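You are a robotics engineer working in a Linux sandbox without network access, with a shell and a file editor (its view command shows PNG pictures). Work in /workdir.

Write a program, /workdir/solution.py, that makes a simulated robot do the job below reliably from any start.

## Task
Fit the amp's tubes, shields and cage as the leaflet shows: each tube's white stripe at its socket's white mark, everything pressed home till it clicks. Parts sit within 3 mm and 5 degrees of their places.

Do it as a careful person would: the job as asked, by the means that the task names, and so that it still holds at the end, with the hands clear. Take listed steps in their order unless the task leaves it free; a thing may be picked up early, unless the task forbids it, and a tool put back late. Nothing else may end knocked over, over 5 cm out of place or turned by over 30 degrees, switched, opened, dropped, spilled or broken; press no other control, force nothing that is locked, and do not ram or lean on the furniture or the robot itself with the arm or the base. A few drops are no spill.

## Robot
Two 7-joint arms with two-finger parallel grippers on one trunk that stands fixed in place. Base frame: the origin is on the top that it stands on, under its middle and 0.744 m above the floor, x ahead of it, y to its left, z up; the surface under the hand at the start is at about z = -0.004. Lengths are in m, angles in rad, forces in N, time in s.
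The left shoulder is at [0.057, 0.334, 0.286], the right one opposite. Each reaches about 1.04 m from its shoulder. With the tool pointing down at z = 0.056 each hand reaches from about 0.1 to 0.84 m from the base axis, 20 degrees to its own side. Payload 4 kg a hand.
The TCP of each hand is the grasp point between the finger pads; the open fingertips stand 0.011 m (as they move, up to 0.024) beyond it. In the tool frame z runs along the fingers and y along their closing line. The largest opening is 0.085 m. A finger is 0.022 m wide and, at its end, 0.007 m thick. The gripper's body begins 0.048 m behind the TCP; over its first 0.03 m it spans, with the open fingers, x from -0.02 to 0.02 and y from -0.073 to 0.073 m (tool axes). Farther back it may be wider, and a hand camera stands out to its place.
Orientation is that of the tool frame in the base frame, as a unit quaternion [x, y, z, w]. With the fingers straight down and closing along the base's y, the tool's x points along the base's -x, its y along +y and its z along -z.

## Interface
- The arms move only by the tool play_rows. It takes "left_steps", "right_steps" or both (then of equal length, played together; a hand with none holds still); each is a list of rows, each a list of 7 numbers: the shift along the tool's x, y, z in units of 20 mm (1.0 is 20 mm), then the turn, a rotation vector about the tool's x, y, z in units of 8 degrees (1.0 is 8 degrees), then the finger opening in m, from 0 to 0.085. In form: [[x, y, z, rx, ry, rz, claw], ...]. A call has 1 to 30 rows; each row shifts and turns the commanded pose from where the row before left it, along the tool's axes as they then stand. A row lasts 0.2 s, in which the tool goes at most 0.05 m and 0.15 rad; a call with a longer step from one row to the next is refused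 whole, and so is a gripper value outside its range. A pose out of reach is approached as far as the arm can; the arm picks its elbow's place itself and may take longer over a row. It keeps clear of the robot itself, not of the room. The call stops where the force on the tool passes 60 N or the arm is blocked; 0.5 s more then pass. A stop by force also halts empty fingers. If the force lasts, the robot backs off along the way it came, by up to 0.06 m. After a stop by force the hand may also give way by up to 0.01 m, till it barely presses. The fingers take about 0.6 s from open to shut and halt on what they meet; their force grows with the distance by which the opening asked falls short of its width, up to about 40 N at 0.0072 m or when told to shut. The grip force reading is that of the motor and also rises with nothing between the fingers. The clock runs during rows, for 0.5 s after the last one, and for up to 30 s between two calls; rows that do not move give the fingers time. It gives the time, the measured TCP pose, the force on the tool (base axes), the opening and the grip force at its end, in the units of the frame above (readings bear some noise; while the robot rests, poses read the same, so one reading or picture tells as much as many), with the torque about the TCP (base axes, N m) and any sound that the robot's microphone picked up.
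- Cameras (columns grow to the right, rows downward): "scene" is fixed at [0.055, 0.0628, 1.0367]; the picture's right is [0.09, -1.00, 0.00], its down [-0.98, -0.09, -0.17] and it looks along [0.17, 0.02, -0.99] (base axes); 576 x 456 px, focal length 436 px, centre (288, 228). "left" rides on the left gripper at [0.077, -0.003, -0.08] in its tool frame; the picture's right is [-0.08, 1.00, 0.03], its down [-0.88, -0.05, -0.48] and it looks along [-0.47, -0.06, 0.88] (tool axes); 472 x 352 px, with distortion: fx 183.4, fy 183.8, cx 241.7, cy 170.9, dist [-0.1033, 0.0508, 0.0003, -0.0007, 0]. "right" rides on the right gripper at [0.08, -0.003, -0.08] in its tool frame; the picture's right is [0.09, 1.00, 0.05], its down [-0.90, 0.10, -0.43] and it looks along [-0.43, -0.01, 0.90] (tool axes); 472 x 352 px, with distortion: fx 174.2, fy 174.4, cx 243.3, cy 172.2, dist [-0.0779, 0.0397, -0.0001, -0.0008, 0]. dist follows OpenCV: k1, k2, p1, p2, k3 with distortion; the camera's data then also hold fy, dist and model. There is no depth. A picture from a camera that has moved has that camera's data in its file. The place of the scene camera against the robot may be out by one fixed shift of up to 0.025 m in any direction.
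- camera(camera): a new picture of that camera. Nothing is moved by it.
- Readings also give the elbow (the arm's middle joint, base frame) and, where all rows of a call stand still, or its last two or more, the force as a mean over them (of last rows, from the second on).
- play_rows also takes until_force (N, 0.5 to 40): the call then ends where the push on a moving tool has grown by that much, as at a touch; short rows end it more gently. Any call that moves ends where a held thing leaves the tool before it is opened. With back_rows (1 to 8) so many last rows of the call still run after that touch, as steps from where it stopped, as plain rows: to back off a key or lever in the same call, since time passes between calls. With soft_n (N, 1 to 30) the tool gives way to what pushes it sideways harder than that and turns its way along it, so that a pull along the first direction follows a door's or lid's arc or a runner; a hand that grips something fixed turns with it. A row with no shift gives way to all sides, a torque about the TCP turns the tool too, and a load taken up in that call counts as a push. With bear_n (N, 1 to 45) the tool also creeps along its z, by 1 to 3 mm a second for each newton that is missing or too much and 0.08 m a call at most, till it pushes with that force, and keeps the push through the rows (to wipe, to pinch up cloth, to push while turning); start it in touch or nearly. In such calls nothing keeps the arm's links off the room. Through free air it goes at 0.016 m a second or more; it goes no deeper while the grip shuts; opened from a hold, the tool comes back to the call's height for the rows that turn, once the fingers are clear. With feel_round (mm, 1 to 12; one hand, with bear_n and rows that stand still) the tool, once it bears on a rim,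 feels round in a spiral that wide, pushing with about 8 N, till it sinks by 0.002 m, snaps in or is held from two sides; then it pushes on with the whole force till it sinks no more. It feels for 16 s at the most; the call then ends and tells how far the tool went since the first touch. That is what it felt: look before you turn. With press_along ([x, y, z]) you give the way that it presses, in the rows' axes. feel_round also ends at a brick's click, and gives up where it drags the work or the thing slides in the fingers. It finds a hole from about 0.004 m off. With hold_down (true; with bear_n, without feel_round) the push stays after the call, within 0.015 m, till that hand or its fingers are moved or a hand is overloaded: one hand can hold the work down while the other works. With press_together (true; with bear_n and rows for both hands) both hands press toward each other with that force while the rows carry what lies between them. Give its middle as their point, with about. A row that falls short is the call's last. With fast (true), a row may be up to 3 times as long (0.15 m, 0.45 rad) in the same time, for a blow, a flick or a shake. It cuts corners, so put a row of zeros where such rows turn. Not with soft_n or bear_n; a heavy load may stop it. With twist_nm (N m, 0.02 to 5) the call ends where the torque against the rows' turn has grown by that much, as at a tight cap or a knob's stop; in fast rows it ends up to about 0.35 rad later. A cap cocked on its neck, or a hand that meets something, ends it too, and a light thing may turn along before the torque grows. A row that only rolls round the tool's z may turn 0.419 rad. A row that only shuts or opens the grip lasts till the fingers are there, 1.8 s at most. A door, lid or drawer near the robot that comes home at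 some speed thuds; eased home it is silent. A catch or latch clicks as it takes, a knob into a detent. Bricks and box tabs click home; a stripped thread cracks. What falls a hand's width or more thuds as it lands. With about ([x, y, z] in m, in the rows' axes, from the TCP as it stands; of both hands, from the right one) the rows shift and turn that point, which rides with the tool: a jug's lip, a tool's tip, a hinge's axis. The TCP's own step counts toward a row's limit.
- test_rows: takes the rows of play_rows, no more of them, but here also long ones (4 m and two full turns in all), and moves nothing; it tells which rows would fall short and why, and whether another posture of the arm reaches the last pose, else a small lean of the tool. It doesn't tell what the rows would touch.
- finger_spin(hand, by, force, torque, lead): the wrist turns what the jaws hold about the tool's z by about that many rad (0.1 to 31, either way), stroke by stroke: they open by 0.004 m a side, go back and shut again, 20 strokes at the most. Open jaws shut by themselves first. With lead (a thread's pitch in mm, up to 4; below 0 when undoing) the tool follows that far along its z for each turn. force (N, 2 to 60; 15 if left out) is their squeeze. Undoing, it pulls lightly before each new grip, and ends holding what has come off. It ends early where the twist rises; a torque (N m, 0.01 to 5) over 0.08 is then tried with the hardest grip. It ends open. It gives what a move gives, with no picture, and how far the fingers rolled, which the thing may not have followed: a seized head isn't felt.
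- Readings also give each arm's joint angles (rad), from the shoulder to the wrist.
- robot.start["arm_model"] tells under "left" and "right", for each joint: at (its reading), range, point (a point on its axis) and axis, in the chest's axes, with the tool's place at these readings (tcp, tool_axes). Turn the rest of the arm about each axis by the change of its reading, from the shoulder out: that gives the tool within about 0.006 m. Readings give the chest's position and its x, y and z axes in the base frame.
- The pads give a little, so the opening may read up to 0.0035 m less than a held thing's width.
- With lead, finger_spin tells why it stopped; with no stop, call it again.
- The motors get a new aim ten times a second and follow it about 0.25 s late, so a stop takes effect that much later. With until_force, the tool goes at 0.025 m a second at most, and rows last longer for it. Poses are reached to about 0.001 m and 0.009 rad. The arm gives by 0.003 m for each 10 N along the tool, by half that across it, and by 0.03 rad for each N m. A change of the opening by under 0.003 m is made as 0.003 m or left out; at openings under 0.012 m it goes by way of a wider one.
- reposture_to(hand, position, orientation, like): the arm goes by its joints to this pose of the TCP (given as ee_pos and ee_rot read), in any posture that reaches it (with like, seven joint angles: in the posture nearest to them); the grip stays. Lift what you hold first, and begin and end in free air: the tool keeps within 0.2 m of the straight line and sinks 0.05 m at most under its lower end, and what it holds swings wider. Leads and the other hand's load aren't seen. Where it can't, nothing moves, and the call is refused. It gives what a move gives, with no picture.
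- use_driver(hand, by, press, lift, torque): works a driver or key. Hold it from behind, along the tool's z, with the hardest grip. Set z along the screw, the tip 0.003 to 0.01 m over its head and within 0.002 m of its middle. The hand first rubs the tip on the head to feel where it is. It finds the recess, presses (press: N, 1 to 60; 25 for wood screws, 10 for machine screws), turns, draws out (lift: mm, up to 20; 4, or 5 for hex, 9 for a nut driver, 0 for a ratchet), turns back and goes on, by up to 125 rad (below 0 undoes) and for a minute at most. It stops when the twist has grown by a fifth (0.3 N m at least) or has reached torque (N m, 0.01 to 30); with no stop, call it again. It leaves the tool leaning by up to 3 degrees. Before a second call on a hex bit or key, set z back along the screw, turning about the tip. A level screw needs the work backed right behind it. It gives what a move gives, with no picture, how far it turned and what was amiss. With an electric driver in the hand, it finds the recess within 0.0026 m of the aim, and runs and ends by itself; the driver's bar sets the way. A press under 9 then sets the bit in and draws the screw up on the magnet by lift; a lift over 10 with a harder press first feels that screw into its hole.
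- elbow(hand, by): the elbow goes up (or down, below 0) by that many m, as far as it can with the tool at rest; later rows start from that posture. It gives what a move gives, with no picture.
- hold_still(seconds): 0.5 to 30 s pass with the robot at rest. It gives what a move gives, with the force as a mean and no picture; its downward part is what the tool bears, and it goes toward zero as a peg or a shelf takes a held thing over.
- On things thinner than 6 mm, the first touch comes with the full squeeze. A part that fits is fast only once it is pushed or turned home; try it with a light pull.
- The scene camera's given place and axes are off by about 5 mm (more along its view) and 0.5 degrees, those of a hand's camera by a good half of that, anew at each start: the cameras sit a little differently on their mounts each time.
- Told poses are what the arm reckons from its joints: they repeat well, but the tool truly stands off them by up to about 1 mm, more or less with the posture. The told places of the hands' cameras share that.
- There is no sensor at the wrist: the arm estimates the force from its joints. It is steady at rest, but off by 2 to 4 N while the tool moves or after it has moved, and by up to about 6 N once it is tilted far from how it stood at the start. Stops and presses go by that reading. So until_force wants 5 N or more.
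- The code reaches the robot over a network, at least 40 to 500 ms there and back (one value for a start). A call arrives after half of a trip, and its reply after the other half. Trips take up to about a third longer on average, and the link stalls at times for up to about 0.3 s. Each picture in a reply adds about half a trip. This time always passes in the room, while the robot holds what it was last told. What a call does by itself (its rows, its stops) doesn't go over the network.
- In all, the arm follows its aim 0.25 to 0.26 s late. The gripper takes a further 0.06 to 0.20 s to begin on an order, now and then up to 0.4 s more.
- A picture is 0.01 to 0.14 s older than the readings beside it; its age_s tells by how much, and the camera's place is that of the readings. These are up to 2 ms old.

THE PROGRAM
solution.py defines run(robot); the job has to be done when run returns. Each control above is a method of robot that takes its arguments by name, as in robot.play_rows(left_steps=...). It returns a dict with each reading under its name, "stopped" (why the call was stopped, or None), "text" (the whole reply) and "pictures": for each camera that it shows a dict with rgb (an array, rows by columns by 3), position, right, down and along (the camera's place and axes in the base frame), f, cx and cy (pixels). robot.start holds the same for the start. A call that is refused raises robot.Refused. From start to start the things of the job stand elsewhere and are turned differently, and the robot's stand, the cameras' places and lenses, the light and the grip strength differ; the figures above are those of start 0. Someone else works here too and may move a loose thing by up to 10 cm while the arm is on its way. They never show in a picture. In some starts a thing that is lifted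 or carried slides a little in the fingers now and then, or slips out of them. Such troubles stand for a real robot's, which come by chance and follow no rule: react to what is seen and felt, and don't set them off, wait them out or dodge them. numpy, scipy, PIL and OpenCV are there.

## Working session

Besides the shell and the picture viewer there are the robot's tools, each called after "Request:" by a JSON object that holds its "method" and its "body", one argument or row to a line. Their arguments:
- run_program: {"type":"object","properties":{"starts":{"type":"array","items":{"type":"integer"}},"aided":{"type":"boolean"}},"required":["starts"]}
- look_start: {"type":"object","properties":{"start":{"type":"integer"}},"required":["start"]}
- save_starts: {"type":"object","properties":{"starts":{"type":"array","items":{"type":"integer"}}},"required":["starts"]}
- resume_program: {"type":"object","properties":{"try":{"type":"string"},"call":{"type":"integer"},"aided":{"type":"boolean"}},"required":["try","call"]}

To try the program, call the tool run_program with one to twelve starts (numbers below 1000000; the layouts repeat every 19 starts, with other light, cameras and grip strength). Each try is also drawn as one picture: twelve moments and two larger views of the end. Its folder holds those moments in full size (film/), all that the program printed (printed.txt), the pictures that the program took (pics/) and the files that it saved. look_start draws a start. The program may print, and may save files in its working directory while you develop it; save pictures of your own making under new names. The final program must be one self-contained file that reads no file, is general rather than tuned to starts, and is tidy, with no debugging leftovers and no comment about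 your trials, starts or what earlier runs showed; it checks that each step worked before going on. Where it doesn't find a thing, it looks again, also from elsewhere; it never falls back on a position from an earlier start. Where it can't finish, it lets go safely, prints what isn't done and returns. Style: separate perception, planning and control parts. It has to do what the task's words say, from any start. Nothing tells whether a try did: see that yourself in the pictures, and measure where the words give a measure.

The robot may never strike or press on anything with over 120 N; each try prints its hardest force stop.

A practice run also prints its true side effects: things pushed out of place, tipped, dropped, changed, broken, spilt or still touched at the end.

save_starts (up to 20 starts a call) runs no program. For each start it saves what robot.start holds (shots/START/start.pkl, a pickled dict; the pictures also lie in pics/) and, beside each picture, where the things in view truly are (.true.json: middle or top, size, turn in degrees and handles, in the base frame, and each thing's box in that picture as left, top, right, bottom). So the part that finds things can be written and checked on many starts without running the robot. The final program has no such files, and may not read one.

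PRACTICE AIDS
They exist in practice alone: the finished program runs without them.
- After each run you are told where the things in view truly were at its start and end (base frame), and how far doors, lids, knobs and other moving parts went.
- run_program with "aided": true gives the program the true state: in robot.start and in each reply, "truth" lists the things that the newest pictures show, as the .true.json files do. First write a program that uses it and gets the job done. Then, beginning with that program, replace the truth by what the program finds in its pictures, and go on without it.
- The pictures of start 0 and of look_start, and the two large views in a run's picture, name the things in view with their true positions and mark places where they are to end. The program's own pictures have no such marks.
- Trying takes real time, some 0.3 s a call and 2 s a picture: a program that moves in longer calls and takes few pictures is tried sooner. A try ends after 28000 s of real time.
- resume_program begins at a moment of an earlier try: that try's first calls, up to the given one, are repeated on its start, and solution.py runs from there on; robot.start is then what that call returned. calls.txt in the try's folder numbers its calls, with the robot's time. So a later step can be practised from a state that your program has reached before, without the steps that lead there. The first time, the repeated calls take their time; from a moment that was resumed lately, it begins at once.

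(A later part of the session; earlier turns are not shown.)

```bash
cd /workdir && ls . src dev && cat src/a_head.py src/b_kit.py src/c_view.py
```

```text
.:
__pycache__
dev
pics
runs
shots
solution.py
src
start0
v

dev:
e1.py
e2.py
exp_base.py
m1.py
m2.py
m3.py
m4.py
mk.sh
mont.py
sheet.py
t_arm.py
t_cal.py
util.py

src:
a_head.py
b_kit.py
c_view.py
d_amp.py
m_arm.py
n_world.py
r_body.py
"""Fits a tube amp's tubes, shields and cage with two arms.

A part that lies on the bench is lifted by one hand and passed to the other, which takes it by
its top. The free hand's camera then measures how it is held, and the part is lowered onto its
seat and pressed home.

Sections: geometry, the kit, perception, planning, control, the job.
"""
from dataclasses import dataclass, field, replace
from functools import cached_property

import cv2
import numpy as np
from scipy import ndimage
from scipy.optimize import least_squares
from scipy.spatial.transform import Rotation

# ======================================================================================
# Geometry
# ======================================================================================

EX, EY, EZ = np.eye(3)
DOWN = np.diag([-1.0, 1.0, -1.0])
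HANDS = ("left", "right")


def other(hand):
    return "right" if hand == "left" else "left"


def unit(v):
    v = np.asarray(v, float)
    return v / (np.linalg.norm(v, axis=-1, keepdims=True) + 1e-12)


def turn(rotvec):
    return Rotation.from_rotvec(rotvec).as_matrix()


def rotvec(matrix):
    return Rotation.from_matrix(matrix).as_rotvec()


def wrap(angle):
    return (angle + np.pi) % (2 * np.pi) - np.pi


def angle_between(a, b):
    return float(np.arccos(np.clip(unit(a) @ unit(b), -1, 1)))


def heading(angle):
    angle = np.asarray(angle, float)
    return np.stack([np.cos(angle), np.sin(angle), np.zeros_like(angle)], -1)


def pose(position=(0, 0, 0), axes=np.eye(3)):
    matrix = np.eye(4)
    matrix[:3, :3], matrix[:3, 3] = axes, position
    return matrix


def spin(angle):
    return pose(axes=turn(EZ * angle))


def inverse(matrix):
    return pose(-matrix[:3, :3].T @ matrix[:3, 3], matrix[:3, :3].T)


def carry(matrix, points):
    return np.asarray(points, float) @ matrix[:3, :3].T + matrix[:3, 3]


def axes_from(z, x_hint):
    """Axes with the given z, and x as near to the hint as can be."""
    z = unit(z)
    y = np.cross(z, x_hint)
    if np.linalg.norm(y) < 1e-6:
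        y = np.cross(z, np.roll(x_hint, 1))
    y = unit(y)
    return np.column_stack([np.cross(y, z), y, z])


def grid(*ticks):
    return np.stack(np.meshgrid(*ticks, indexing="ij"), -1).reshape(-1, len(ticks))


def interpolate(start, end, step, swing):
    """Evenly spaced poses after `start` up to `end`, at most a step and a swing apart."""
    shift, twist = end[:3, 3] - start[:3, 3], rotvec(start[:3, :3].T @ end[:3, :3])
    count = max(1, int(np.ceil(max(np.linalg.norm(shift) / step, np.linalg.norm(twist) / swing))))
    return [pose(start[:3, 3] + shift * share, start[:3, :3] @ turn(twist * share))
            for share in np.arange(1, count + 1) / count]


def bearing(azimuth, elevation):
    return np.cos(elevation) * heading(azimuth) + np.sin(elevation) * EZ


@dataclass
class Solid:
    """A box, or a cylinder along its z, given by its middle's pose and its half sizes."""
    frame: np.ndarray
    half: np.ndarray
    is_round: bool = False

    def distance(self, points):
        local = (points - self.frame[:3, 3]) @ self.frame[:3, :3]
        if self.is_round:
            over = np.stack([np.hypot(local[..., 0], local[..., 1]) - self.half[0],
                             np.abs(local[..., 2]) - self.half[2]], -1)
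        else:
            over = np.abs(local) - self.half
        return np.sqrt((np.maximum(over, 0) ** 2).sum(-1)) + np.minimum(over.max(-1), 0)

    def hides(self, eye, points):
        """Whether the lines from the eye to the points pass through the solid."""
        start = carry(inverse(self.frame), eye)
        run = carry(inverse(self.frame), points) - start + 1e-12
        ends = np.stack([(-self.half - start) / run, (self.half - start) / run])
        enter, leave = ends.min(0).max(-1), ends.max(0).min(-1)
        if self.is_round:
            square = (run[..., :2] ** 2).sum(-1)
            middle = -(run[..., :2] @ start[:2]) / square
            chord = np.sqrt(np.maximum(middle ** 2 - (start[:2] @ start[:2] - self.half[0] ** 2) / square, 0))
            enter, leave = np.maximum(enter, middle - chord), np.minimum(leave, middle + chord)
        return np.maximum(enter, 0) < np.minimum(leave, 1)


def block(frame, low, high, is_round=False):
    low, high = np.asarray(low, float), np.asarray(high, float)
    return Solid(frame @ pose((low + high) / 2), (high - low) / 2, is_round)
# ======================================================================================
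# The kit. Sizes are nominal; one common scale is measured on the amp.
# ======================================================================================

# The amp's frame lies on the bench under its row of sockets: x to its back, y to its left.
SOCKET_Y = np.array([0.106, 0.043, -0.038, -0.098])
SOCKET_TOP = 0.075
SOCKET_RADIUS = 0.0155
PIN_CIRCLE = 0.0088


@dataclass
class Amp:
    frame: np.ndarray
    scale: float

    @property
    def bench(self):
        return self.frame[2, 3]

    def point(self, local):
        return carry(self.frame, self.scale * np.asarray(local, float))

    def socket(self, index):
        return self.point([0, SOCKET_Y[index], SOCKET_TOP])

    def nudged(self, change):
        """Shifted by x, y, z, turned about the vertical and scaled."""
        return Amp(pose(change[:3]) @ self.frame @ spin(change[3]), self.scale + change[4])
# ======================================================================================
# Perception: pictures
# ======================================================================================

class View:
    """A picture with its camera. `mount` corrects the told place of the camera."""

    def __init__(self, data, camera, mount=None):
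        self.camera, self.tools, self.blockers = camera, {}, np.empty((0, 4))
        self.rgb = np.asarray(data["rgb"])[..., :3].astype(np.uint8)
        axes = np.column_stack([data["right"], data["down"], data["along"]])
        self.told = pose(data["position"], Rotation.from_matrix(axes).as_matrix())
        self.mount = np.zeros(6) if mount is None else mount
        self.focal = np.array([data["f"], data.get("fy", data["f"])], float)
        self.centre = np.array([data["cx"], data["cy"]], float)
        self.dist = np.array(data.get("dist", np.zeros(5)), float)

    def frame(self, mount=None):
        mount = self.mount if mount is None else mount
        return self.told @ pose(mount[:3], turn(mount[3:]))

    @property
    def eye(self):
        return self.frame()[:3, 3]

    def project(self, points, mount=None):
        """Pixels of points; those behind the camera land far outside the picture."""
        local = carry(inverse(self.frame(mount)), points)
        depth = np.maximum(local[..., 2], 1e-4)
        x, y = (np.clip(local[..., i] / depth, -4, 4) for i in (0, 1))
        k1, k2, p1, p2, k3 = self.dist
        r2 = np.minimum(x * x + y * y, 5.0)
        gain = 1 + r2 * (k1 + r2 * (k2 + r2 * k3))
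        bent = np.stack([x * gain + 2 * p1 * x * y + p2 * (r2 + 2 * x * x),
                         y * gain + 2 * p2 * x * y + p1 * (r2 + 2 * y * y)], -1)
        return np.where(local[..., 2:] > 0.01, bent * self.focal + self.centre, -1e3)

    def rays(self, pixels):
        matrix = np.array([[self.focal[0], 0, self.centre[0]],
                           [0, self.focal[1], self.centre[1]], [0, 0, 1]])
        flat = cv2.undistortPointsIter(np.asarray(pixels, float).reshape(-1, 1, 2), matrix, self.dist,
                                       None, None, (cv2.TERM_CRITERIA_COUNT, 30, 0))[:, 0]
        return unit(np.column_stack([flat, np.ones(len(flat))])) @ self.frame()[:3, :3].T

    def inside(self, pixels, border=2):
        return ((pixels > border) & (pixels < np.array(self.rgb.shape[1::-1]) - 1 - border)).all(-1)

    @cached_property
    def robot_range(self):
        """For each pixel the distance to the robot's own arms and hands, or 9 m."""
        rows, columns = self.rgb.shape[:2]
        pixels = grid(np.arange(0.5, rows, 2), np.arange(0.5, columns, 2))[:, ::-1]
        rays = self.rays(pixels).astype(np.float32)
        nearest = np.full(len(rays), 9, np.float32)
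        for ball in self.blockers:
            offset, radius = ball[:3] - self.eye, ball[3] + 0.002
            distance = np.linalg.norm(offset)
            if distance > radius + 0.002:
                hit = rays @ np.float32(offset) > np.sqrt(distance ** 2 - radius ** 2)
                nearest[hit] = np.minimum(nearest[hit], distance - radius)
        nearest = cv2.morphologyEx(nearest.reshape(-1, (columns + 1) // 2), cv2.MORPH_OPEN, disc(4))
        return cv2.resize(nearest, (columns, rows), interpolation=cv2.INTER_NEAREST)

    def sees(self, points, solids=()):
        """Which points lie in the picture, hidden neither by the robot nor by the solids."""
        pixels = self.project(points)
        seen = self.inside(pixels) & (sample(self.robot_range, pixels) > np.linalg.norm(points - self.eye, axis=-1))
        for solid in solids:
            seen &= ~solid.hides(self.eye, points)
        return seen

    @cached_property
    def tone(self):
        """The picture's colours as multiples of the bench top's, which removes cast and exposure."""
        bench = grid(np.arange(0, 0.56, 0.01), np.arange(-0.48, 0.5, 0.01), [0.0])
        pixels = self.project(bench[self.sees(bench)])
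        colours = sample(self.rgb, pixels) if len(pixels) > 100 else self.rgb.reshape(-1, 3)
        colours = colours.astype(np.float32) + 2
        level = colours.mean(1, keepdims=True)
        return (self.rgb.astype(np.float32) + 2) / (np.median(colours / level, axis=0) * np.median(level))

    def plan_view(self, sheet, solids=()):
        """The colours at the points of a sheet, and which of them are seen."""
        return sample(self.tone, self.project(sheet)), self.sees(sheet, solids)


def sheet_at(frame, reach, step):
    """A square of points in the frame's xy plane; the first index runs along x."""
    reach = np.broadcast_to(reach, 2)
    x, y = (np.arange(-round(r / step), round(r / step) + 1) * step for r in reach)
    return carry(frame, grid(x, y, [0.0])).reshape(len(x), len(y), 3)


def disc(radius):
    return cv2.getStructuringElement(cv2.MORPH_ELLIPSE, (2 * radius + 1,) * 2)


def blur(image, sigma):
    return cv2.GaussianBlur(np.float32(image), (0, 0), sigma)


def peaks(image, spacing, floor):
    """Indices of the local maxima above the floor, the highest first."""
    found = np.argwhere((image == ndimage.maximum_filter(image, 2 * spacing + 1)) & (image > floor))
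    return found[np.argsort(-image[tuple(found.T)])]


def summit(before, middle, after):
    """Offset of the top of a parabola through three neighbouring values."""
    return np.clip(0.5 * (after - before) / np.maximum(2 * middle - before - after, 1e-9), -1, 1)


def sample(image, pixels):
    """Bilinear samples of an image; zero outside it."""
    shape = pixels.shape[:-1]
    flat = pixels.reshape(-1, 2).astype(np.float32)
    count = len(flat)
    flat = np.vstack([flat, np.zeros((-count % 512 or 512, 2), np.float32)]).reshape(-1, 512, 2)
    values = cv2.remap(image, flat, None, cv2.INTER_LINEAR)
    return values.reshape((-1,) + image.shape[2:])[:count].reshape(shape + image.shape[2:])
```

```bash
cd /workdir && cat src/d_amp.py src/m_arm.py
```

```text
# ======================================================================================
# Perception: the amp, and the cameras' true places
# ======================================================================================

def warmth(tone):
    """Near 0 on grey things, about 1 on orange and red ones."""
    return (tone[..., 0] - tone[..., 2]) / (tone.mean(-1) + 0.1)


def redness(tone):
    return (tone[..., 0] - tone[..., 1]) / (tone.mean(-1) + 0.1)


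def spot_amp(views):
    """A first guess at the amp from its row of sockets: orange, orange, black, red."""
    sheet = sheet_at(pose((0.35, 0, SOCKET_TOP - 0.005)), (0.25, 0.45), 0.002)
    best, best_score = None, 0.1
    shares = (SOCKET_Y - SOCKET_Y[0]) / (SOCKET_Y[3] - SOCKET_Y[0])
    for view in views:
        tone, seen = view.plan_view(sheet)
        warm, red = blur(warmth(tone) * seen, 2.5), blur(redness(tone) * seen, 2.5)
        dark = -np.log(blur(tone.mean(-1), 2.5) + 0.05)
        warm_spots = cv2.morphologyEx(warm, cv2.MORPH_TOPHAT, disc(10))
        dark_spots = cv2.morphologyEx(dark, cv2.MORPH_TOPHAT, disc(10))
        spots = peaks(warm_spots, 5, 0.15)[:60]
        for first in spots:
            for last in spots:
                span = sheet[tuple(first)] - sheet[tuple(last)]
                scale = np.linalg.norm(span) / (SOCKET_Y[0] - SOCKET_Y[3])
                if not 0.82 < scale < 1.2:
                    continue
                row = [tuple(np.rint(first + share * (last - first)).astype(int)) for share in shares]
                between = [tuple(np.rint(first + share * (last - first)).astype(int)) for share in (0.155, 0.5, 0.85)]
                score = min(warm_spots[row[0]], warm_spots[row[1]], dark_spots[row[2]], warm_spots[row[3]],
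                            2 * (red[row[3]] - red[row[0]])) - max(0, *(warm[cell] - 0.25 for cell in between))
                if score > best_score:
                    axes = axes_from(EZ, np.cross(span, EZ))
                    origin = sheet[tuple(first)] - scale * axes @ [0, SOCKET_Y[0], SOCKET_TOP]
                    best, best_score = Amp(pose(origin, axes), scale), score
    return best


def sight_socket(view, amp, index, reach):
    """The pixel of an empty socket's middle, found by its ring of pin holes; None if unseen."""
    step, centre = 0.0004, amp.socket(index)
    frame = pose(centre, amp.frame[:3, :3] * amp.scale)
    if not view.sees(sheet_at(frame, 0.014, 0.014)).all() or unit(view.eye - centre)[2] < 0.55:
        return None
    local = sheet_at(pose(), 0.02, step)
    radius = np.linalg.norm(local, axis=-1)
    holes = PIN_CIRCLE * heading(np.radians(np.arange(22.5, 360, 45)))
    dots = np.exp(-0.5 * (np.linalg.norm(local[:, :, None] - holes, axis=-1).min(-1) / 0.0012) ** 2)
    band = np.abs(radius - PIN_CIRCLE - 0.0003) < 0.003
    dots = np.float32((dots[band].mean() - dots) * band)
    sheet = sheet_at(frame, 0.02 + reach, step)
    tone = sample(view.tone, view.project(sheet))
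    blob = cv2.matchTemplate(np.float32(warmth(tone)), np.float32(radius < SOCKET_RADIUS), cv2.TM_CCOEFF_NORMED)
    light = np.log(tone[..., 0] + 0.05)
    light -= blur(light, 6)
    energy = cv2.matchTemplate(light ** 2, np.float32(band), cv2.TM_CCORR)
    match = cv2.matchTemplate(light, dots, cv2.TM_CCORR) / np.sqrt(np.maximum(energy, 1e-6) * (dots ** 2).sum())
    near = np.linalg.norm(np.indices(blob.shape).T - np.unravel_index(blob.argmax(), blob.shape), axis=-1).T < 18
    i, j = np.unravel_index(np.argmax((match * near)[1:-1, 1:-1]), np.subtract(match.shape, 2)) + np.array([1, 1])
    if blob.max() < 0.5 or match[i, j] < 0.55:
        return None
    offset = np.array([i + summit(*match[i - 1:i + 2, j]), j + summit(*match[i, j - 1:j + 2])]) - len(match) // 2
    return view.project(carry(frame, [*offset * step, 0]))


def calibrate(views, amp, mounts):
    """Fits the amp and corrects the hand cameras' mounts, from views with the hands turned many ways.

    Gives the amp, or None if a camera saw too few sockets.
    """
    for reach in (0.016, 0.005):
        sights = [(k, index, pixel) for k, view in enumerate(views) for index in (0, 1, 3)
                  if (pixel := sight_socket(view, amp, index, reach)) is not None]
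        if any(len({k for k, _, _ in sights if views[k].camera == hand}) < 3 for hand in HANDS):
            return None

        def misfit(values):
            trial, errors = amp.nudged(values[:5]), values[17:].reshape(-1, 3)
            mount = dict(zip(HANDS, values[5:17].reshape(2, 6)))
            pixels = [views[k].project(trial.socket(index) + errors[k], mount[views[k].camera]) - pixel
                      for k, index, pixel in sights]
            return np.concatenate([np.ravel(pixels) / 0.25, errors.ravel() / 0.0004,
                                   values[5:17] / np.tile(np.repeat([0.004, 0.006], 3), 2)])

        start = np.concatenate([np.zeros(5), mounts["left"], mounts["right"], np.zeros(3 * len(views))])
        values = least_squares(misfit, start, loss="soft_l1", f_scale=2, x_scale=0.003, max_nfev=25).x
        amp = amp.nudged(values[:5])
        mounts["left"][:], mounts["right"][:] = values[5:11], values[11:17]
    return amp
# ======================================================================================
# Planning: the arms
# ======================================================================================

def split_zyz(matrices):
    """Both ways to write each rotation as turns about z, y and z."""
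    m = matrices
    first = np.stack([np.arctan2(m[:, 1, 2], m[:, 0, 2]), np.arccos(np.clip(m[:, 2, 2], -1, 1)),
                      np.arctan2(m[:, 2, 1], -m[:, 2, 0])], -1)
    return first, wrap(first * [1, -1, 1] + [np.pi, 0, np.pi])


class Arm:
    """Kinematics of one arm in the base frame. Postures are rows of seven joint angles."""

    def __init__(self, model, chest):
        self.at = np.array(model["at"])
        self.low, self.high = np.array(model["range"]).T
        self.points = carry(chest, model["point"])
        self.axes = unit(np.array(model["axis"]) @ chest[:3, :3].T)
        tool_axes = Rotation.from_matrix(np.array(model["tool_axes"]).T).as_matrix()
        self.tool = chest @ pose(model["tcp"], tool_axes)
        self.skew = np.array([np.cross(np.eye(3), axis) for axis in self.axes])
        points, axes, tool = (x[0] for x in self.forward(np.zeros(7)))
        self.signs = np.sign(axes[np.arange(7), [2, 1, 2, 1, 2, 1, 2]])
        self.shoulder = np.append(points[0, :2], points[1, 2])
        self.upper, self.fore = points[3, 2] - points[1, 2], points[5, 2] - points[3, 2]
        self.hand = tool[2, 3] - points[5, 2]
        self.upright = tool[:3, :3]

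    def forward(self, postures):
        """Joint points, joint axes and tool poses."""
        change = np.atleast_2d(postures) - self.at
        count = len(change)
        sines, versines = np.sin(change)[..., None, None], 1 - np.cos(change)[..., None, None]
        rotation, shift = np.tile(np.eye(3), (count, 1, 1)), np.zeros((count, 3))
        points, axes = np.empty((2, count, 7, 3))
        for i, skew in enumerate(self.skew):
            points[:, i] = rotation @ self.points[i] + shift
            axes[:, i] = rotation @ self.axes[i]
            rotation = rotation @ (np.eye(3) + sines[:, i] * skew + versines[:, i] * (skew @ skew))
            shift = points[:, i] - rotation @ self.points[i]
        tools = np.tile(np.eye(4), (count, 1, 1))
        tools[:, :3, :3] = rotation @ self.tool[:3, :3]
        tools[:, :3, 3] = rotation @ self.tool[:3, 3] + shift
        return points, axes, tools

    def slack(self, postures):
        """Distance to the nearest joint limit."""
        return np.minimum(postures - self.low, self.high - postures).min(-1)

    def settle(self, postures, targets, rounds=4):
        """Least change of the postures that puts the tool at the targets, and whether it does."""
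        postures = np.array(np.atleast_2d(postures), float)
        for _ in range(rounds):
            points, axes, tools = self.forward(postures)
            error = np.hstack([targets[..., :3, 3] - tools[:, :3, 3],
                               0.3 * rotvec(targets[..., :3, :3] @ tools[:, :3, :3].transpose(0, 2, 1))])
            jacobian = np.concatenate([np.cross(axes, tools[:, None, :3, 3] - points), 0.3 * axes], -1)
            normal = jacobian.transpose(0, 2, 1) @ jacobian + 1e-5 * np.eye(6)
            postures += np.clip((jacobian @ np.linalg.solve(normal, error[..., None]))[..., 0], -0.4, 0.4)
        return postures, np.linalg.norm(error, axis=1) < 0.002

    def postures(self, target, slack=0.08):
        """Postures that reach a tool pose, with the elbow at places all round its circle."""
        line = target[:3, 3] - self.hand * target[:3, 2] - self.shoulder
        span = np.linalg.norm(line)
        bend = np.arccos(np.clip((span ** 2 - self.upper ** 2 - self.fore ** 2)
                                 / (2 * self.upper * self.fore), -1, 1))
        if not 0.45 < bend < self.high[3] - slack + 0.03:
            return np.empty((0, 7))
        along = (self.upper ** 2 - self.fore ** 2 + span ** 2) / (2 * span)
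        outward = heading(np.radians(np.arange(-126, 127, 14))) @ axes_from(line, EZ).T
        upper = unit(along * unit(line) + np.sqrt(self.upper ** 2 - along ** 2) * outward)
        hinge = unit(np.cross(upper, line))
        shoulder = np.stack([np.cross(hinge, upper), hinge, upper], -1)
        wrist = (shoulder @ turn(EY * bend)).transpose(0, 2, 1) @ target[:3, :3] @ self.upright.T
        elbow = np.full((len(upper), 1), bend)
        found = np.vstack([np.hstack([a, elbow, b]) for a in split_zyz(shoulder) for b in split_zyz(wrist)])
        found *= self.signs
        found = found[self.slack(found) > slack - 0.05]
        if not len(found):
            return found
        found, reached = self.settle(found, target, 3)
        return found[reached & (self.slack(found) > slack)]
```

```bash
cd /workdir && cat src/n_world.py src/r_body.py
```

```text
# ======================================================================================
# Planning: room to move
# ======================================================================================

def trunk_solids():
    """The mast between the robot's arms."""
    return [block(pose(), (-0.058, -0.053, -0.02), (0.048, 0.053, 0.1), True),
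            block(pose(), (-0.12, -0.032, 0.09), (0.078, 0.032, 0.135)),
            block(pose((-0.005, 0, 0.12), turn(EY * -0.245)), (-0.028, -0.028, 0), (0.028, 0.028, 0.9), True)]


def fingertip(width):
    """How far the fingertips stand beyond the TCP at an opening."""
    return np.sqrt(0.0575 ** 2 - (width / 2 - 0.0057) ** 2) - 0.033


def hand_balls(width, camera):
    """Balls (x, y, z, radius) in the tool frame that fill out a hand with its camera."""
    tip, half = fingertip(width), width / 2
    swing = 0.695 - np.arcsin((half - 0.0057) / 0.0575)
    crank = np.array([0.0306 + 0.0317 * np.cos(swing - 0.12), -0.0835 + 0.0317 * np.sin(swing - 0.12)])
    side = [(x, half + 0.0037, tip - back, 0.0042) for x in (-0.0075, 0, 0.0075) for back in (0.0035, 0.011)]
    side += [(x, half + 0.005, tip - 0.02, 0.0055) for x in (-0.006, 0.006)]
    side += [(x, half + 0.008, tip - 0.031, 0.008) for x in (-0.005, 0.005)]
    side += [(0, half + 0.017, tip - 0.043, 0.011)]
    for y, z in np.linspace([half + 0.0075, tip - 0.0445], [0.0132, -0.0775], 4)[:3]:
        side += [(x, y, z, 0.0075) for x in (-0.013, 0.013)]
    for y, z in np.linspace([half + 0.0255, tip - 0.051], crank, 3):
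        side += [(x, y, z, 0.01) for x in (-0.006, 0.006)]
    side += [(x, 0.021, -0.086, 0.023) for x in (-0.009, 0.009)]
    side += [(0.052, 0.028, -0.158, 0.024), (-0.04, 0.008, -0.1, 0.022)]
    side = np.array(side)
    middle = [(0, 0, -0.115, 0.043), (0, 0, -0.155, 0.046), (0.052, 0, -0.158, 0.024),
              (*(camera + [0.006, 0, -0.014]), 0.026)]
    return np.vstack([side, side * [1, -1, 1, 1], middle])


def place_balls(frames, balls):
    """The balls as they stand at each of the poses."""
    frames = frames.reshape(-1, 4, 4)
    centres = balls[:, :3] @ frames[:, :3, :3].transpose(0, 2, 1) + frames[:, None, :3, 3]
    return np.concatenate([centres, np.broadcast_to(balls[:, 3:], centres.shape[:2] + (1,))], -1)


def link_balls(points):
    """Balls along the upper arm, the forearm and the wrist, from the joints' points."""
    balls = []
    for start, end, shares, radius in ((1, 3, np.linspace(0, 1, 8), 0.062),
                                       (3, 5, np.linspace(0.17, 1, 6), 0.054),
                                       (5, 6, (0.33, 0.66), 0.046)):
        for share in shares:
            centre = points[:, start] + share * (points[:, end] - points[:, start])
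            balls.append(np.column_stack([centre, np.full(len(centre), radius)]))
    return np.stack(balls, 1)


def gap_to_solids(balls, solids, horizon=0.06):
    """For each set of balls its least distance to the solids, up to the horizon."""
    gaps = np.full(len(balls), horizon)
    low, high = balls[..., :3].min(0), balls[..., :3].max(0)
    spread = np.linalg.norm(high - low, axis=1) / 2 + balls[0, :, 3]
    for solid in solids:
        near = solid.distance((low + high) / 2) - spread < horizon
        if near.any():
            gaps = np.minimum(gaps, (solid.distance(balls[:, near, :3]) - balls[:, near, 3]).min(1))
    return gaps


def gap_to_balls(balls, others):
    """For each set of balls its least distance to other balls."""
    squares = ((balls[..., :3] ** 2).sum(-1)[..., None] + (others[..., :3] ** 2).sum(-1)[..., None, :]
               - 2 * balls[..., :3] @ np.swapaxes(others[..., :3], -1, -2))
    return (np.sqrt(np.maximum(squares, 0)) - balls[..., 3:] - others[..., None, :, 3]).min((1, 2))


@dataclass
class Stance:
    """How an arm stands: its posture, its opening and the balls of its load in the tool frame."""
    arm: Arm
    camera: np.ndarray
    posture: np.ndarray
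    width: float
    load: np.ndarray = field(default_factory=lambda: np.empty((0, 4)))

    def hand(self):
        return np.vstack([hand_balls(self.width, self.camera[:3, 3]), self.load])

    def balls(self):
        points, _, tools = self.arm.forward(self.posture)
        return np.vstack([link_balls(points)[0], place_balls(tools, self.hand())[0]])

    def column(self):
        return block(pose(self.arm.shoulder), (-0.052, -0.052, -0.4), (0.052, 0.052, 0), True)


class Mover:
    """Plans for one arm among the solids, while the other arm stands still."""

    MARGIN = 0.015
    WEIGHTS = np.array([1.0, 1.2, 0.8, 1.0, 0.6, 0.6, 0.25])

    def __init__(self, stance, partner, solids, partner_balls=None):
        self.stance, self.arm, self.solids = stance, stance.arm, solids
        self.columns = [stance.column(), partner.column()]
        self.hand = stance.hand()
        self.others = partner.balls() if partner_balls is None else partner_balls
        self.random = np.random.default_rng(0)

    def arm_gaps(self, postures):
        """Clearance of the links, and of the hand from its own arm."""
        points, _, tools = self.arm.forward(postures)
        links, hand = link_balls(points), place_balls(tools, self.hand)
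        gaps = [gap_to_solids(links[:, 1:], self.solids), gap_to_solids(links[:, 8:], self.columns),
                gap_to_solids(hand, self.columns), gap_to_balls(hand, links[:, :7])]
        if len(self.others):
            gaps.append(gap_to_balls(links, self.others))
        return np.min(gaps, axis=0)

    def hand_gaps(self, tools):
        hand = place_balls(tools, self.hand)
        gaps = gap_to_solids(hand, self.solids + self.columns)
        return np.minimum(gaps, gap_to_balls(hand, self.others)) if len(self.others) else gaps

    def gaps(self, postures):
        return np.minimum(self.arm_gaps(postures), self.hand_gaps(self.arm.forward(postures)[2]))

    def effort(self, postures):
        """Joint travel from the present posture, with a surcharge on awkward postures."""
        travel = np.linalg.norm((postures - self.stance.posture) * self.WEIGHTS, axis=1)
        twisted = np.maximum(np.abs(postures[:, [0, 2, 4]]) - [1.6, 2.0, 1.9], 0).sum(1)
        cramped = np.maximum(0.25 - self.arm.slack(postures), 0)
        return travel + 1.5 * twisted + 4 * cramped + 0.5 * np.maximum(np.abs(postures[:, 1]) - 1.1, 0)

    def options(self, tool, margin=MARGIN):
        """Clear postures for a tool pose and their efforts, the best first."""
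        postures = self.arm.postures(tool)
        if not len(postures):
            return postures, np.empty(0)
        gaps = self.arm_gaps(postures)
        efforts = self.effort(postures) + 20 * np.maximum(0.045 - gaps, 0)
        order = [i for i in np.argsort(efforts) if gaps[i] > margin]
        return postures[order], efforts[order]

    def follow(self, posture, tools, margin=0.008):
        """The posture after straight moves through the tool poses; None if the arm can't follow."""
        trail = []
        for tool in tools:
            for step in interpolate(self.arm.forward(posture)[2][0], tool, 0.03, 0.3):
                (posture,), (reached,) = self.arm.settle(posture, step, 3)
                if not reached or self.arm.slack(posture) < 0.05:
                    return None
                trail.append(posture)
        return posture if self.arm_gaps(np.array(trail)).min() > margin else None

    def _between(self, a, b):
        return np.linspace(a, b, int(np.abs((b - a) * self.WEIGHTS).sum() / 0.05) + 3)

    def route(self, goal):
        """Postures that lead to the goal by straight joint moves; None if none are found."""
        start = self.stance.posture
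        ends = np.array([start, goal])
        end_gaps = self.gaps(ends) - 0.001

        def is_clear(a, b):
            postures = self._between(a, b)
            away = np.linalg.norm((postures[:, None] - ends) * self.WEIGHTS, axis=-1)
            needed = np.minimum(0.022, (end_gaps + 0.03 * away).min(1))
            return all((self.gaps(postures[i::3]) > needed[i::3]).all() for i in range(3))

        path = [start, goal] if is_clear(start, goal) else self._search(start, goal, is_clear)
        if path is None:
            return None
        path = self._shorten(path, is_clear)
        return [posture for a, b in zip(path, path[1:]) for posture in self._legs(a, b)]

    def _search(self, start, goal, is_clear):
        """Grows a tree of clear moves from each end until the two meet."""
        trees = [[[start]], [[goal]]]
        for attempt in range(500):
            grown, facing = trees[attempt % 2], trees[1 - attempt % 2]
            branch = grown[self.random.integers(len(grown)) if attempt > 12 else 0]
            if attempt < 6 or attempt % 3 == 0:
                shift = self.random.normal(0, 0.01 * min(attempt, 7), 3) + EZ * (0.06 + 0.04 * (attempt // 2 % 3))
                tool = pose(shift) @ self.arm.forward(branch[-1])[2][0]
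                new = self.arm.settle(branch[-1], tool)[0][0]
            else:
                pull = self.random.uniform(0, 0.7, 7) * (facing[0][0] - branch[-1])
                new = branch[-1] + pull + self.random.normal(0, 0.25, 7)
            new = np.clip(new, self.arm.low + 0.1, self.arm.high - 0.1)
            if new[3] < 0.4 or min(abs(new[1]), abs(new[5])) < 0.15 or not is_clear(branch[-1], new):
                continue
            grown.append(branch + [new])
            for twig in sorted(facing, key=lambda b: np.linalg.norm((b[-1] - new) * self.WEIGHTS))[:3]:
                if is_clear(new, twig[-1]):
                    path = grown[-1] + twig[::-1]
                    return path[::-1] if attempt % 2 else path
        return None

    @staticmethod
    def _shorten(path, is_clear):
        kept = [0]
        while kept[-1] < len(path) - 1:
            here = kept[-1]
            kept.append(next(i for i in range(len(path) - 1, here, -1)
                             if i == here + 1 or is_clear(path[here], path[i])))
        return [path[i] for i in kept]

    def _legs(self, a, b):
        """Splits a joint move until the tool keeps near the straight line on each leg."""
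        trace = self.arm.forward(np.linspace(a, b, 13))[2][:, :3, 3]
        bulge = np.linalg.norm(trace - np.linspace(trace[0], trace[-1], 13), axis=1).max()
        if bulge < 0.12 and trace[:, 2].min() > min(trace[0, 2], trace[-1, 2]) - 0.03:
            return [b]
        return self._legs(a, (a + b) / 2) + self._legs((a + b) / 2, b)

    def viewpoints(self, target, offsets, rolls):
        """Tool poses and postures that put the camera at one of the offsets from the target.

        Earlier offsets are preferred. The target shows in the half that the fingers leave free.
        """
        sight = self.stance.camera @ pose(axes=turn(EX * 0.2))
        found = []
        for rank, offset in enumerate(offsets):
            eye = pose(target + offset, axes_from(-np.asarray(offset), EY))
            tools = np.array([eye @ spin(roll) @ inverse(sight) for roll in np.radians(rolls)])
            for tool in tools[self.hand_gaps(tools) > self.MARGIN]:
                postures, efforts = self.options(tool)
                if len(postures):
                    found.append((efforts[0] + 0.6 * rank, tool, postures[0]))
            if found and min(f[0] for f in found) < 0.6 * rank + 1.6:
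                break
        return [(tool, posture) for _, tool, posture in sorted(found, key=lambda f: f[0])]
# ======================================================================================
# Control: the robot
# ======================================================================================

OPEN = 0.085


class Setback(Exception):
    """A step did not work; the caller may look again and repeat it."""


class Body:
    """The robot's readings and its basic moves."""

    def __init__(self, robot):
        self.robot, self.readings = robot, dict(robot.start)
        chest = pose(self.readings["chest position"], np.array(self.readings["chest axes"]).T)
        self.arms = {hand: Arm(self.readings["arm_model"][hand], chest) for hand in HANDS}
        self.cameras = {hand: inverse(self.tool(hand)) @ View(self.readings["pictures"][hand], hand).told
                        for hand in HANDS}
        self.mounts = {camera: np.zeros(6) for camera in HANDS + ("scene",)}
        self.aims = {hand: self.tool(hand) for hand in HANDS}
        self.openings = {hand: OPEN for hand in HANDS}
        self.loads = {hand: np.empty((0, 4)) for hand in HANDS}
        self.sounds = []

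    def tool(self, hand):
        return pose(self.readings[hand + "_ee_pos"], Rotation.from_quat(self.readings[hand + "_ee_rot"]).as_matrix())

    def posture(self, hand):
        return np.array(self.readings[hand + "_joint angles"])

    def width(self, hand):
        return float(np.clip(self.readings[hand + "_width"], 0, OPEN))

    def force(self, hand):
        return np.array(self.readings[hand + "_ft_force"])

    def stance(self, hand):
        return Stance(self.arms[hand], self.cameras[hand], self.posture(hand), self.width(hand), self.loads[hand])

    def mover(self, hand, solids):
        return Mover(self.stance(hand), self.stance(other(hand)), solids)

    def _take_in(self, reply):
        self.readings.update(reply)
        if reply.get("heard"):
            self.sounds.append(str(reply["heard"]))
        return reply["stopped"]

    def picture(self, camera):
        data = self.robot.camera(camera=camera)["pictures"][camera]
        view = View(data, camera, self.mounts[camera])
        view.tools = {hand: self.tool(hand) for hand in HANDS}
        view.blockers = np.vstack([replace(self.stance(hand), load=np.empty((0, 4))).balls() for hand in HANDS])
        return view

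    def play(self, hand, aims, **options):
        """Leads the tool through the poses, one a row. Tells why it stopped early, if it did."""
        for first in range(0, len(aims), 30):
            rows, before = [], self.aims[hand]
            for aim in aims[first:first + 30]:
                step, before = inverse(before) @ aim, aim
                rows.append([*(step[:3, 3] / 0.02).tolist(), *(np.degrees(rotvec(step[:3, :3])) / 8).tolist(),
                             float(self.openings[hand])])
            stopped = self._take_in(self.robot.play_rows(**{hand + "_steps": rows}, **options))
            self.aims[hand] = self.tool(hand) if stopped else before
            if stopped:
                return stopped
        return None

    def glide(self, hand, target, step=0.025, swing=0.12, **options):
        return self.play(hand, interpolate(self.aims[hand], target, step, swing), **options)

    def grip(self, hand, opening):
        self.openings[hand] = float(np.clip(opening, 0, OPEN))
        self.play(hand, [self.aims[hand]] * 2)
        return self.width(hand)

    def travel(self, hand, tool, posture, solids):
        """Goes by the joints to a tool pose along a clear route."""
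        route = self.mover(hand, solids).route(posture)
        if route is None:
            raise Setback(f"no clear route for the {hand} arm")
        tools = list(self.arms[hand].forward(np.array(route))[2][:-1]) + [tool]
        for like, aim in zip(route, tools):
            try:
                stopped = self._take_in(self.robot.reposture_to(
                    hand=hand, position=aim[:3, 3].tolist(), like=like.tolist(),
                    orientation=Rotation.from_matrix(aim[:3, :3]).as_quat().tolist()))
            except self.robot.Refused as refusal:
                raise Setback(f"the {hand} arm refused a move: {refusal}") from None
            self.aims[hand] = self.tool(hand) if stopped else aim
            if stopped:
                raise Setback(f"the {hand} arm was stopped: {stopped}")
            if np.abs(self.posture(hand) - like).max() > 0.6:
                raise Setback(f"the {hand} arm took another posture than planned")

    def look(self, hand, target, offsets, solids, rolls=range(0, 360, 30)):
        """A picture of the target from one of the offsets; None if the arm gets to none."""
        for tool, posture in self.mover(hand, solids).viewpoints(np.asarray(target, float), offsets, rolls)[:3]:
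            try:
                self.travel(hand, tool, posture, solids)
            except Setback as setback:
                print(f"Looking from elsewhere: {setback}")
                continue
            return self.picture(hand)
        return None
```

```bash
cd /workdir && cat dev/util.py dev/e2.py dev/t_cal.py dev/mk.sh dev/mont.py
```

```text
import sys, json, glob, pickle, os
for f in sorted(glob.glob('/workdir/src/*.py')):
    exec(compile(open(f).read(),f,'exec'),globals())
np.set_printoptions(precision=4,suppress=True,linewidth=170)
def load(p):
    d=json.load(open(p[:-4]+'.json')); d['rgb']=cv2.imread(p)[:,:,::-1]
    return View(d,p.split('_')[-1][:-4])
def tri(obs):
    A=np.zeros((3,3));b=np.zeros(3)
    for v,px in obs:
        r=v.rays([px])[0]; M=np.eye(3)-np.outer(r,r); A+=M; b+=M@v.eye
    return np.linalg.solve(A,b)
def save(n,im): cv2.imwrite(f'/workdir/v/{n}.png',np.clip(im,0,255).astype(np.uint8)[...,::-1] if im.ndim==3 else np.clip(im,0,255).astype(np.uint8))
def tile(ims,cols):
    ims=[np.dstack([i]*3) if i.ndim==2 else i for i in ims]
    h=max(i.shape[0] for i in ims); w=max(i.shape[1] for i in ims)
    ims=[np.pad(i,((0,h-i.shape[0]),(0,w-i.shape[1]),(0,0))) for i in ims]
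    while len(ims)%cols: ims.append(np.zeros_like(ims[0]))
    return np.vstack([np.hstack(ims[i:i+cols]) for i in range(0,len(ims),cols)])
DATA=sorted(glob.glob('/workdir/runs/009_*/views.pkl')+glob.glob('/workdir/runs/01[01]_*/views.pkl'),key=lambda p:int(p.split('start')[1].split('/')[0]))
def mkview(d):
    v=View.__new__(View); v.__dict__.update({k:x for k,x in d.items() if k in('camera','tools','blockers','rgb','told','mount','focal','centre','dist')}); return v
def num(p): return int(p.split('start')[1].split('/')[0])
def data(p):
    if isinstance(p,int): p=[q for q in DATA if num(q)==p][0]
    T,out=pickle.load(open(p,'rb'))
    return T,[(t,mkview(d)) for t,d in out]
def label(im,t): im=np.ascontiguousarray(np.clip(im,0,255).astype(np.uint8)); cv2.putText(im,str(t),(2,12),0,.42,(255,255,0),1); return im
import pickle, time
def run(robot):
    b=Body(robot); T={}
    for t in robot.start['truth']: T.setdefault(t['name'],[]).append(t)
    def fr(t): return pose([*t['centre'][:2],t['foot_top_z'][0]])@spin(np.radians(t['yaw']+90))
    a=T['amp chassis'][0]; s=a['size'][0]/.3; A=fr(a); z0=A[2,3]; L=fr(T['leaflet'][0]); k=T['leaflet'][0]['size'][0]/.412
    solids=trunk_solids()+[block(pose(),(-1,-2,-1),(2,2,z0+.04)),block(A,s*np.array([-.095,-.15,0]),s*np.array([.095,.15,.076])),block(A,s*np.array([0.01,-.15,0]),s*np.array([.095,.15,.13])),
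       block(L@pose([-.095*k,0,0],turn(EY*.42)),(0,-.21*k,0),(.1,.21*k,.29*k)),block(pose(),(L[0,3]+.11,-2,-1),(2,2,2)),block(pose(),(.42,.56,0),(1,2,.3))]
    for n in ('preamp tube','power tube','rectifier tube','tube shield','tube cage'):
        for t in T.get(n,[]):
            r=.08 if 'cage' in n else .02 if t['tilt']<10 else .05
            solids.append(block(fr(t),(-r,-r,0),(r,r,t['foot_top_z'][1]-z0),True))
    out=[]
    def look(tag,h,p,offs,**kw):
        t=time.time();c=time.process_time()
        v=b.look(h,p,offs,solids,**kw)
        log.write(f"{tag} {h} {v is not None} t={b.readings['t']} real={time.time()-t:.1f} cpu={time.process_time()-c:.1f} {b.posture(h)}\n")
        if v is not None: out.append((tag,dict(v.__dict__)))
    log=open('log.txt','w')
    def above(d): return [d*EZ]+[d*bearing(az,np.radians(e)) for e in (70,50) for az in np.radians([0,90,-90,180])]
    def park(h): look('over',h,[.36,.33 if h=='left' else -.33,0],above(.4))
    for h,sg in (('left',1),('right',-1)): park(h)
    for h,sg in (('left',1),('right',-1)):
        for x,y in ((.47,.36),(.33,.36),(.2,.3),(.14,.12),(.28,.18),(.42,.2)):
            look('survey',h,[x,y*sg,0],above(.28))
        row=carry(A,s*np.array([-.0275,.007,.075])); side=A[:3,1]
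        for dy,az,el,rolls in ((.06,180,62,range(0,360,30)),(-.06,180,62,range(0,360,30)),(.02,180,80,[0,15,-15]),(-.02,180,80,[180,165,195]),(0,180,85,[90,75,105]),(.03*sg,115*sg,48,range(0,360,30))):
            look('cal',h,row+dy*side,[d*bearing(np.radians(az),np.radians(el)) for d in (.16,.19,.22)],rolls=rolls)
        for n in (('preamp tube','power tube','rectifier tube') if sg>0 else ('tube shield','tube cage')):
            for i,t in enumerate(T.get(n,[])):
                d=.22 if 'cage' in n else .17
                look(f'{n}{i}',h,t['centre'],[d*EZ,(d+.04)*EZ]+above(d)[1:])
                for az in (t['yaw'],t['yaw']+120,t['yaw']+240):
                    look(f'{n}{i}',h,t['centre'],[dd*bearing(np.radians(az+da),np.radians(e)) for dd,e in ((d,55),(d+.03,65)) for da in (0,30,-30)])
        park(h)
    pickle.dump((T,out),open('views.pkl','wb'))
    print(len(out))
from util import *
import time
res=[];out={};acc=[]
for p in DATA:
    T,vs=data(p); a=T['amp chassis'][0]; s=a['size'][0]/.3
    A=pose([*a['centre'][:2],a['foot_top_z'][0]])@spin(np.radians(a['yaw']+90))
    t=time.time()
    amp0=spot_amp([v for t_,v in vs[:2]])
    cal=[v for t_,v in vs if t_=='cal']; mounts={v.camera:v.mount for v in cal}
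    amp=calibrate(cal,amp0,mounts)
    e=[]
    for v in cal:
        for i in (0,1,3):
            px=sight_socket(v,amp,i,.004)
            if px is not None:
                r=v.rays([px])[0]; c=amp.socket(i); q=v.eye+r*(c[2]-v.eye[2])/r[2]; e.append([i,*((q-c)@amp.frame[:3,:3])[:2]*1e3])
    e=np.array(e); res.append(e)
    print(num(p),np.round((amp0.frame-amp.frame)[:3,3]*1e3),np.round(carry(inverse(A),amp.frame[:3,3])/s*1e3,1),round(amp.scale/s,4),np.degrees(rotvec(A[:3,:3].T@amp.frame[:3,:3]))[2].round(1),len(e),e[:,1:].std(0).round(2),(mounts['left'][:3]*1e3).round(1),(mounts['right'][:3]*1e3).round(1),round(time.time()-t,1))
    out[num(p)]=(amp.frame,amp.scale,mounts)
e=np.vstack(res)
for i in (0,1,3): print(e[e[:,0]==i].mean(0))
pickle.dump(out,open('cal.pkl','wb'))
#!/bin/bash
cd /workdir; for f in src/*.py "$@"; do cat $f; echo; echo; done > solution.py; python3 -m py_compile solution.py
import sys, cv2, numpy as np, os
# mont.py out scale cols [rot] files...
out,sc,cols=sys.argv[1],float(sys.argv[2]),int(sys.argv[3]); fs=sys.argv[4:]
rot=fs[0]=='rot'
if rot: fs=fs[1:]
ims=[]
for f in fs:
    im=cv2.imread(f)
    if rot and 'scene' not in f: im=im[::-1,::-1]
    if ims: im=cv2.resize(im,ims[0].shape[1::-1],interpolation=cv2.INTER_CUBIC)
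    else: im=cv2.resize(im,None,fx=sc,fy=sc,interpolation=cv2.INTER_CUBIC if sc>1 else cv2.INTER_AREA)
    cv2.putText(im,os.path.basename(f)[:-4],(4,16),0,0.55,(0,255,255),1); ims.append(im)
while len(ims)%cols: ims.append(np.zeros_like(ims[0]))
cv2.imwrite(out,np.vstack([np.hstack(ims[i:i+cols]) for i in range(0,len(ims),cols)]))
```

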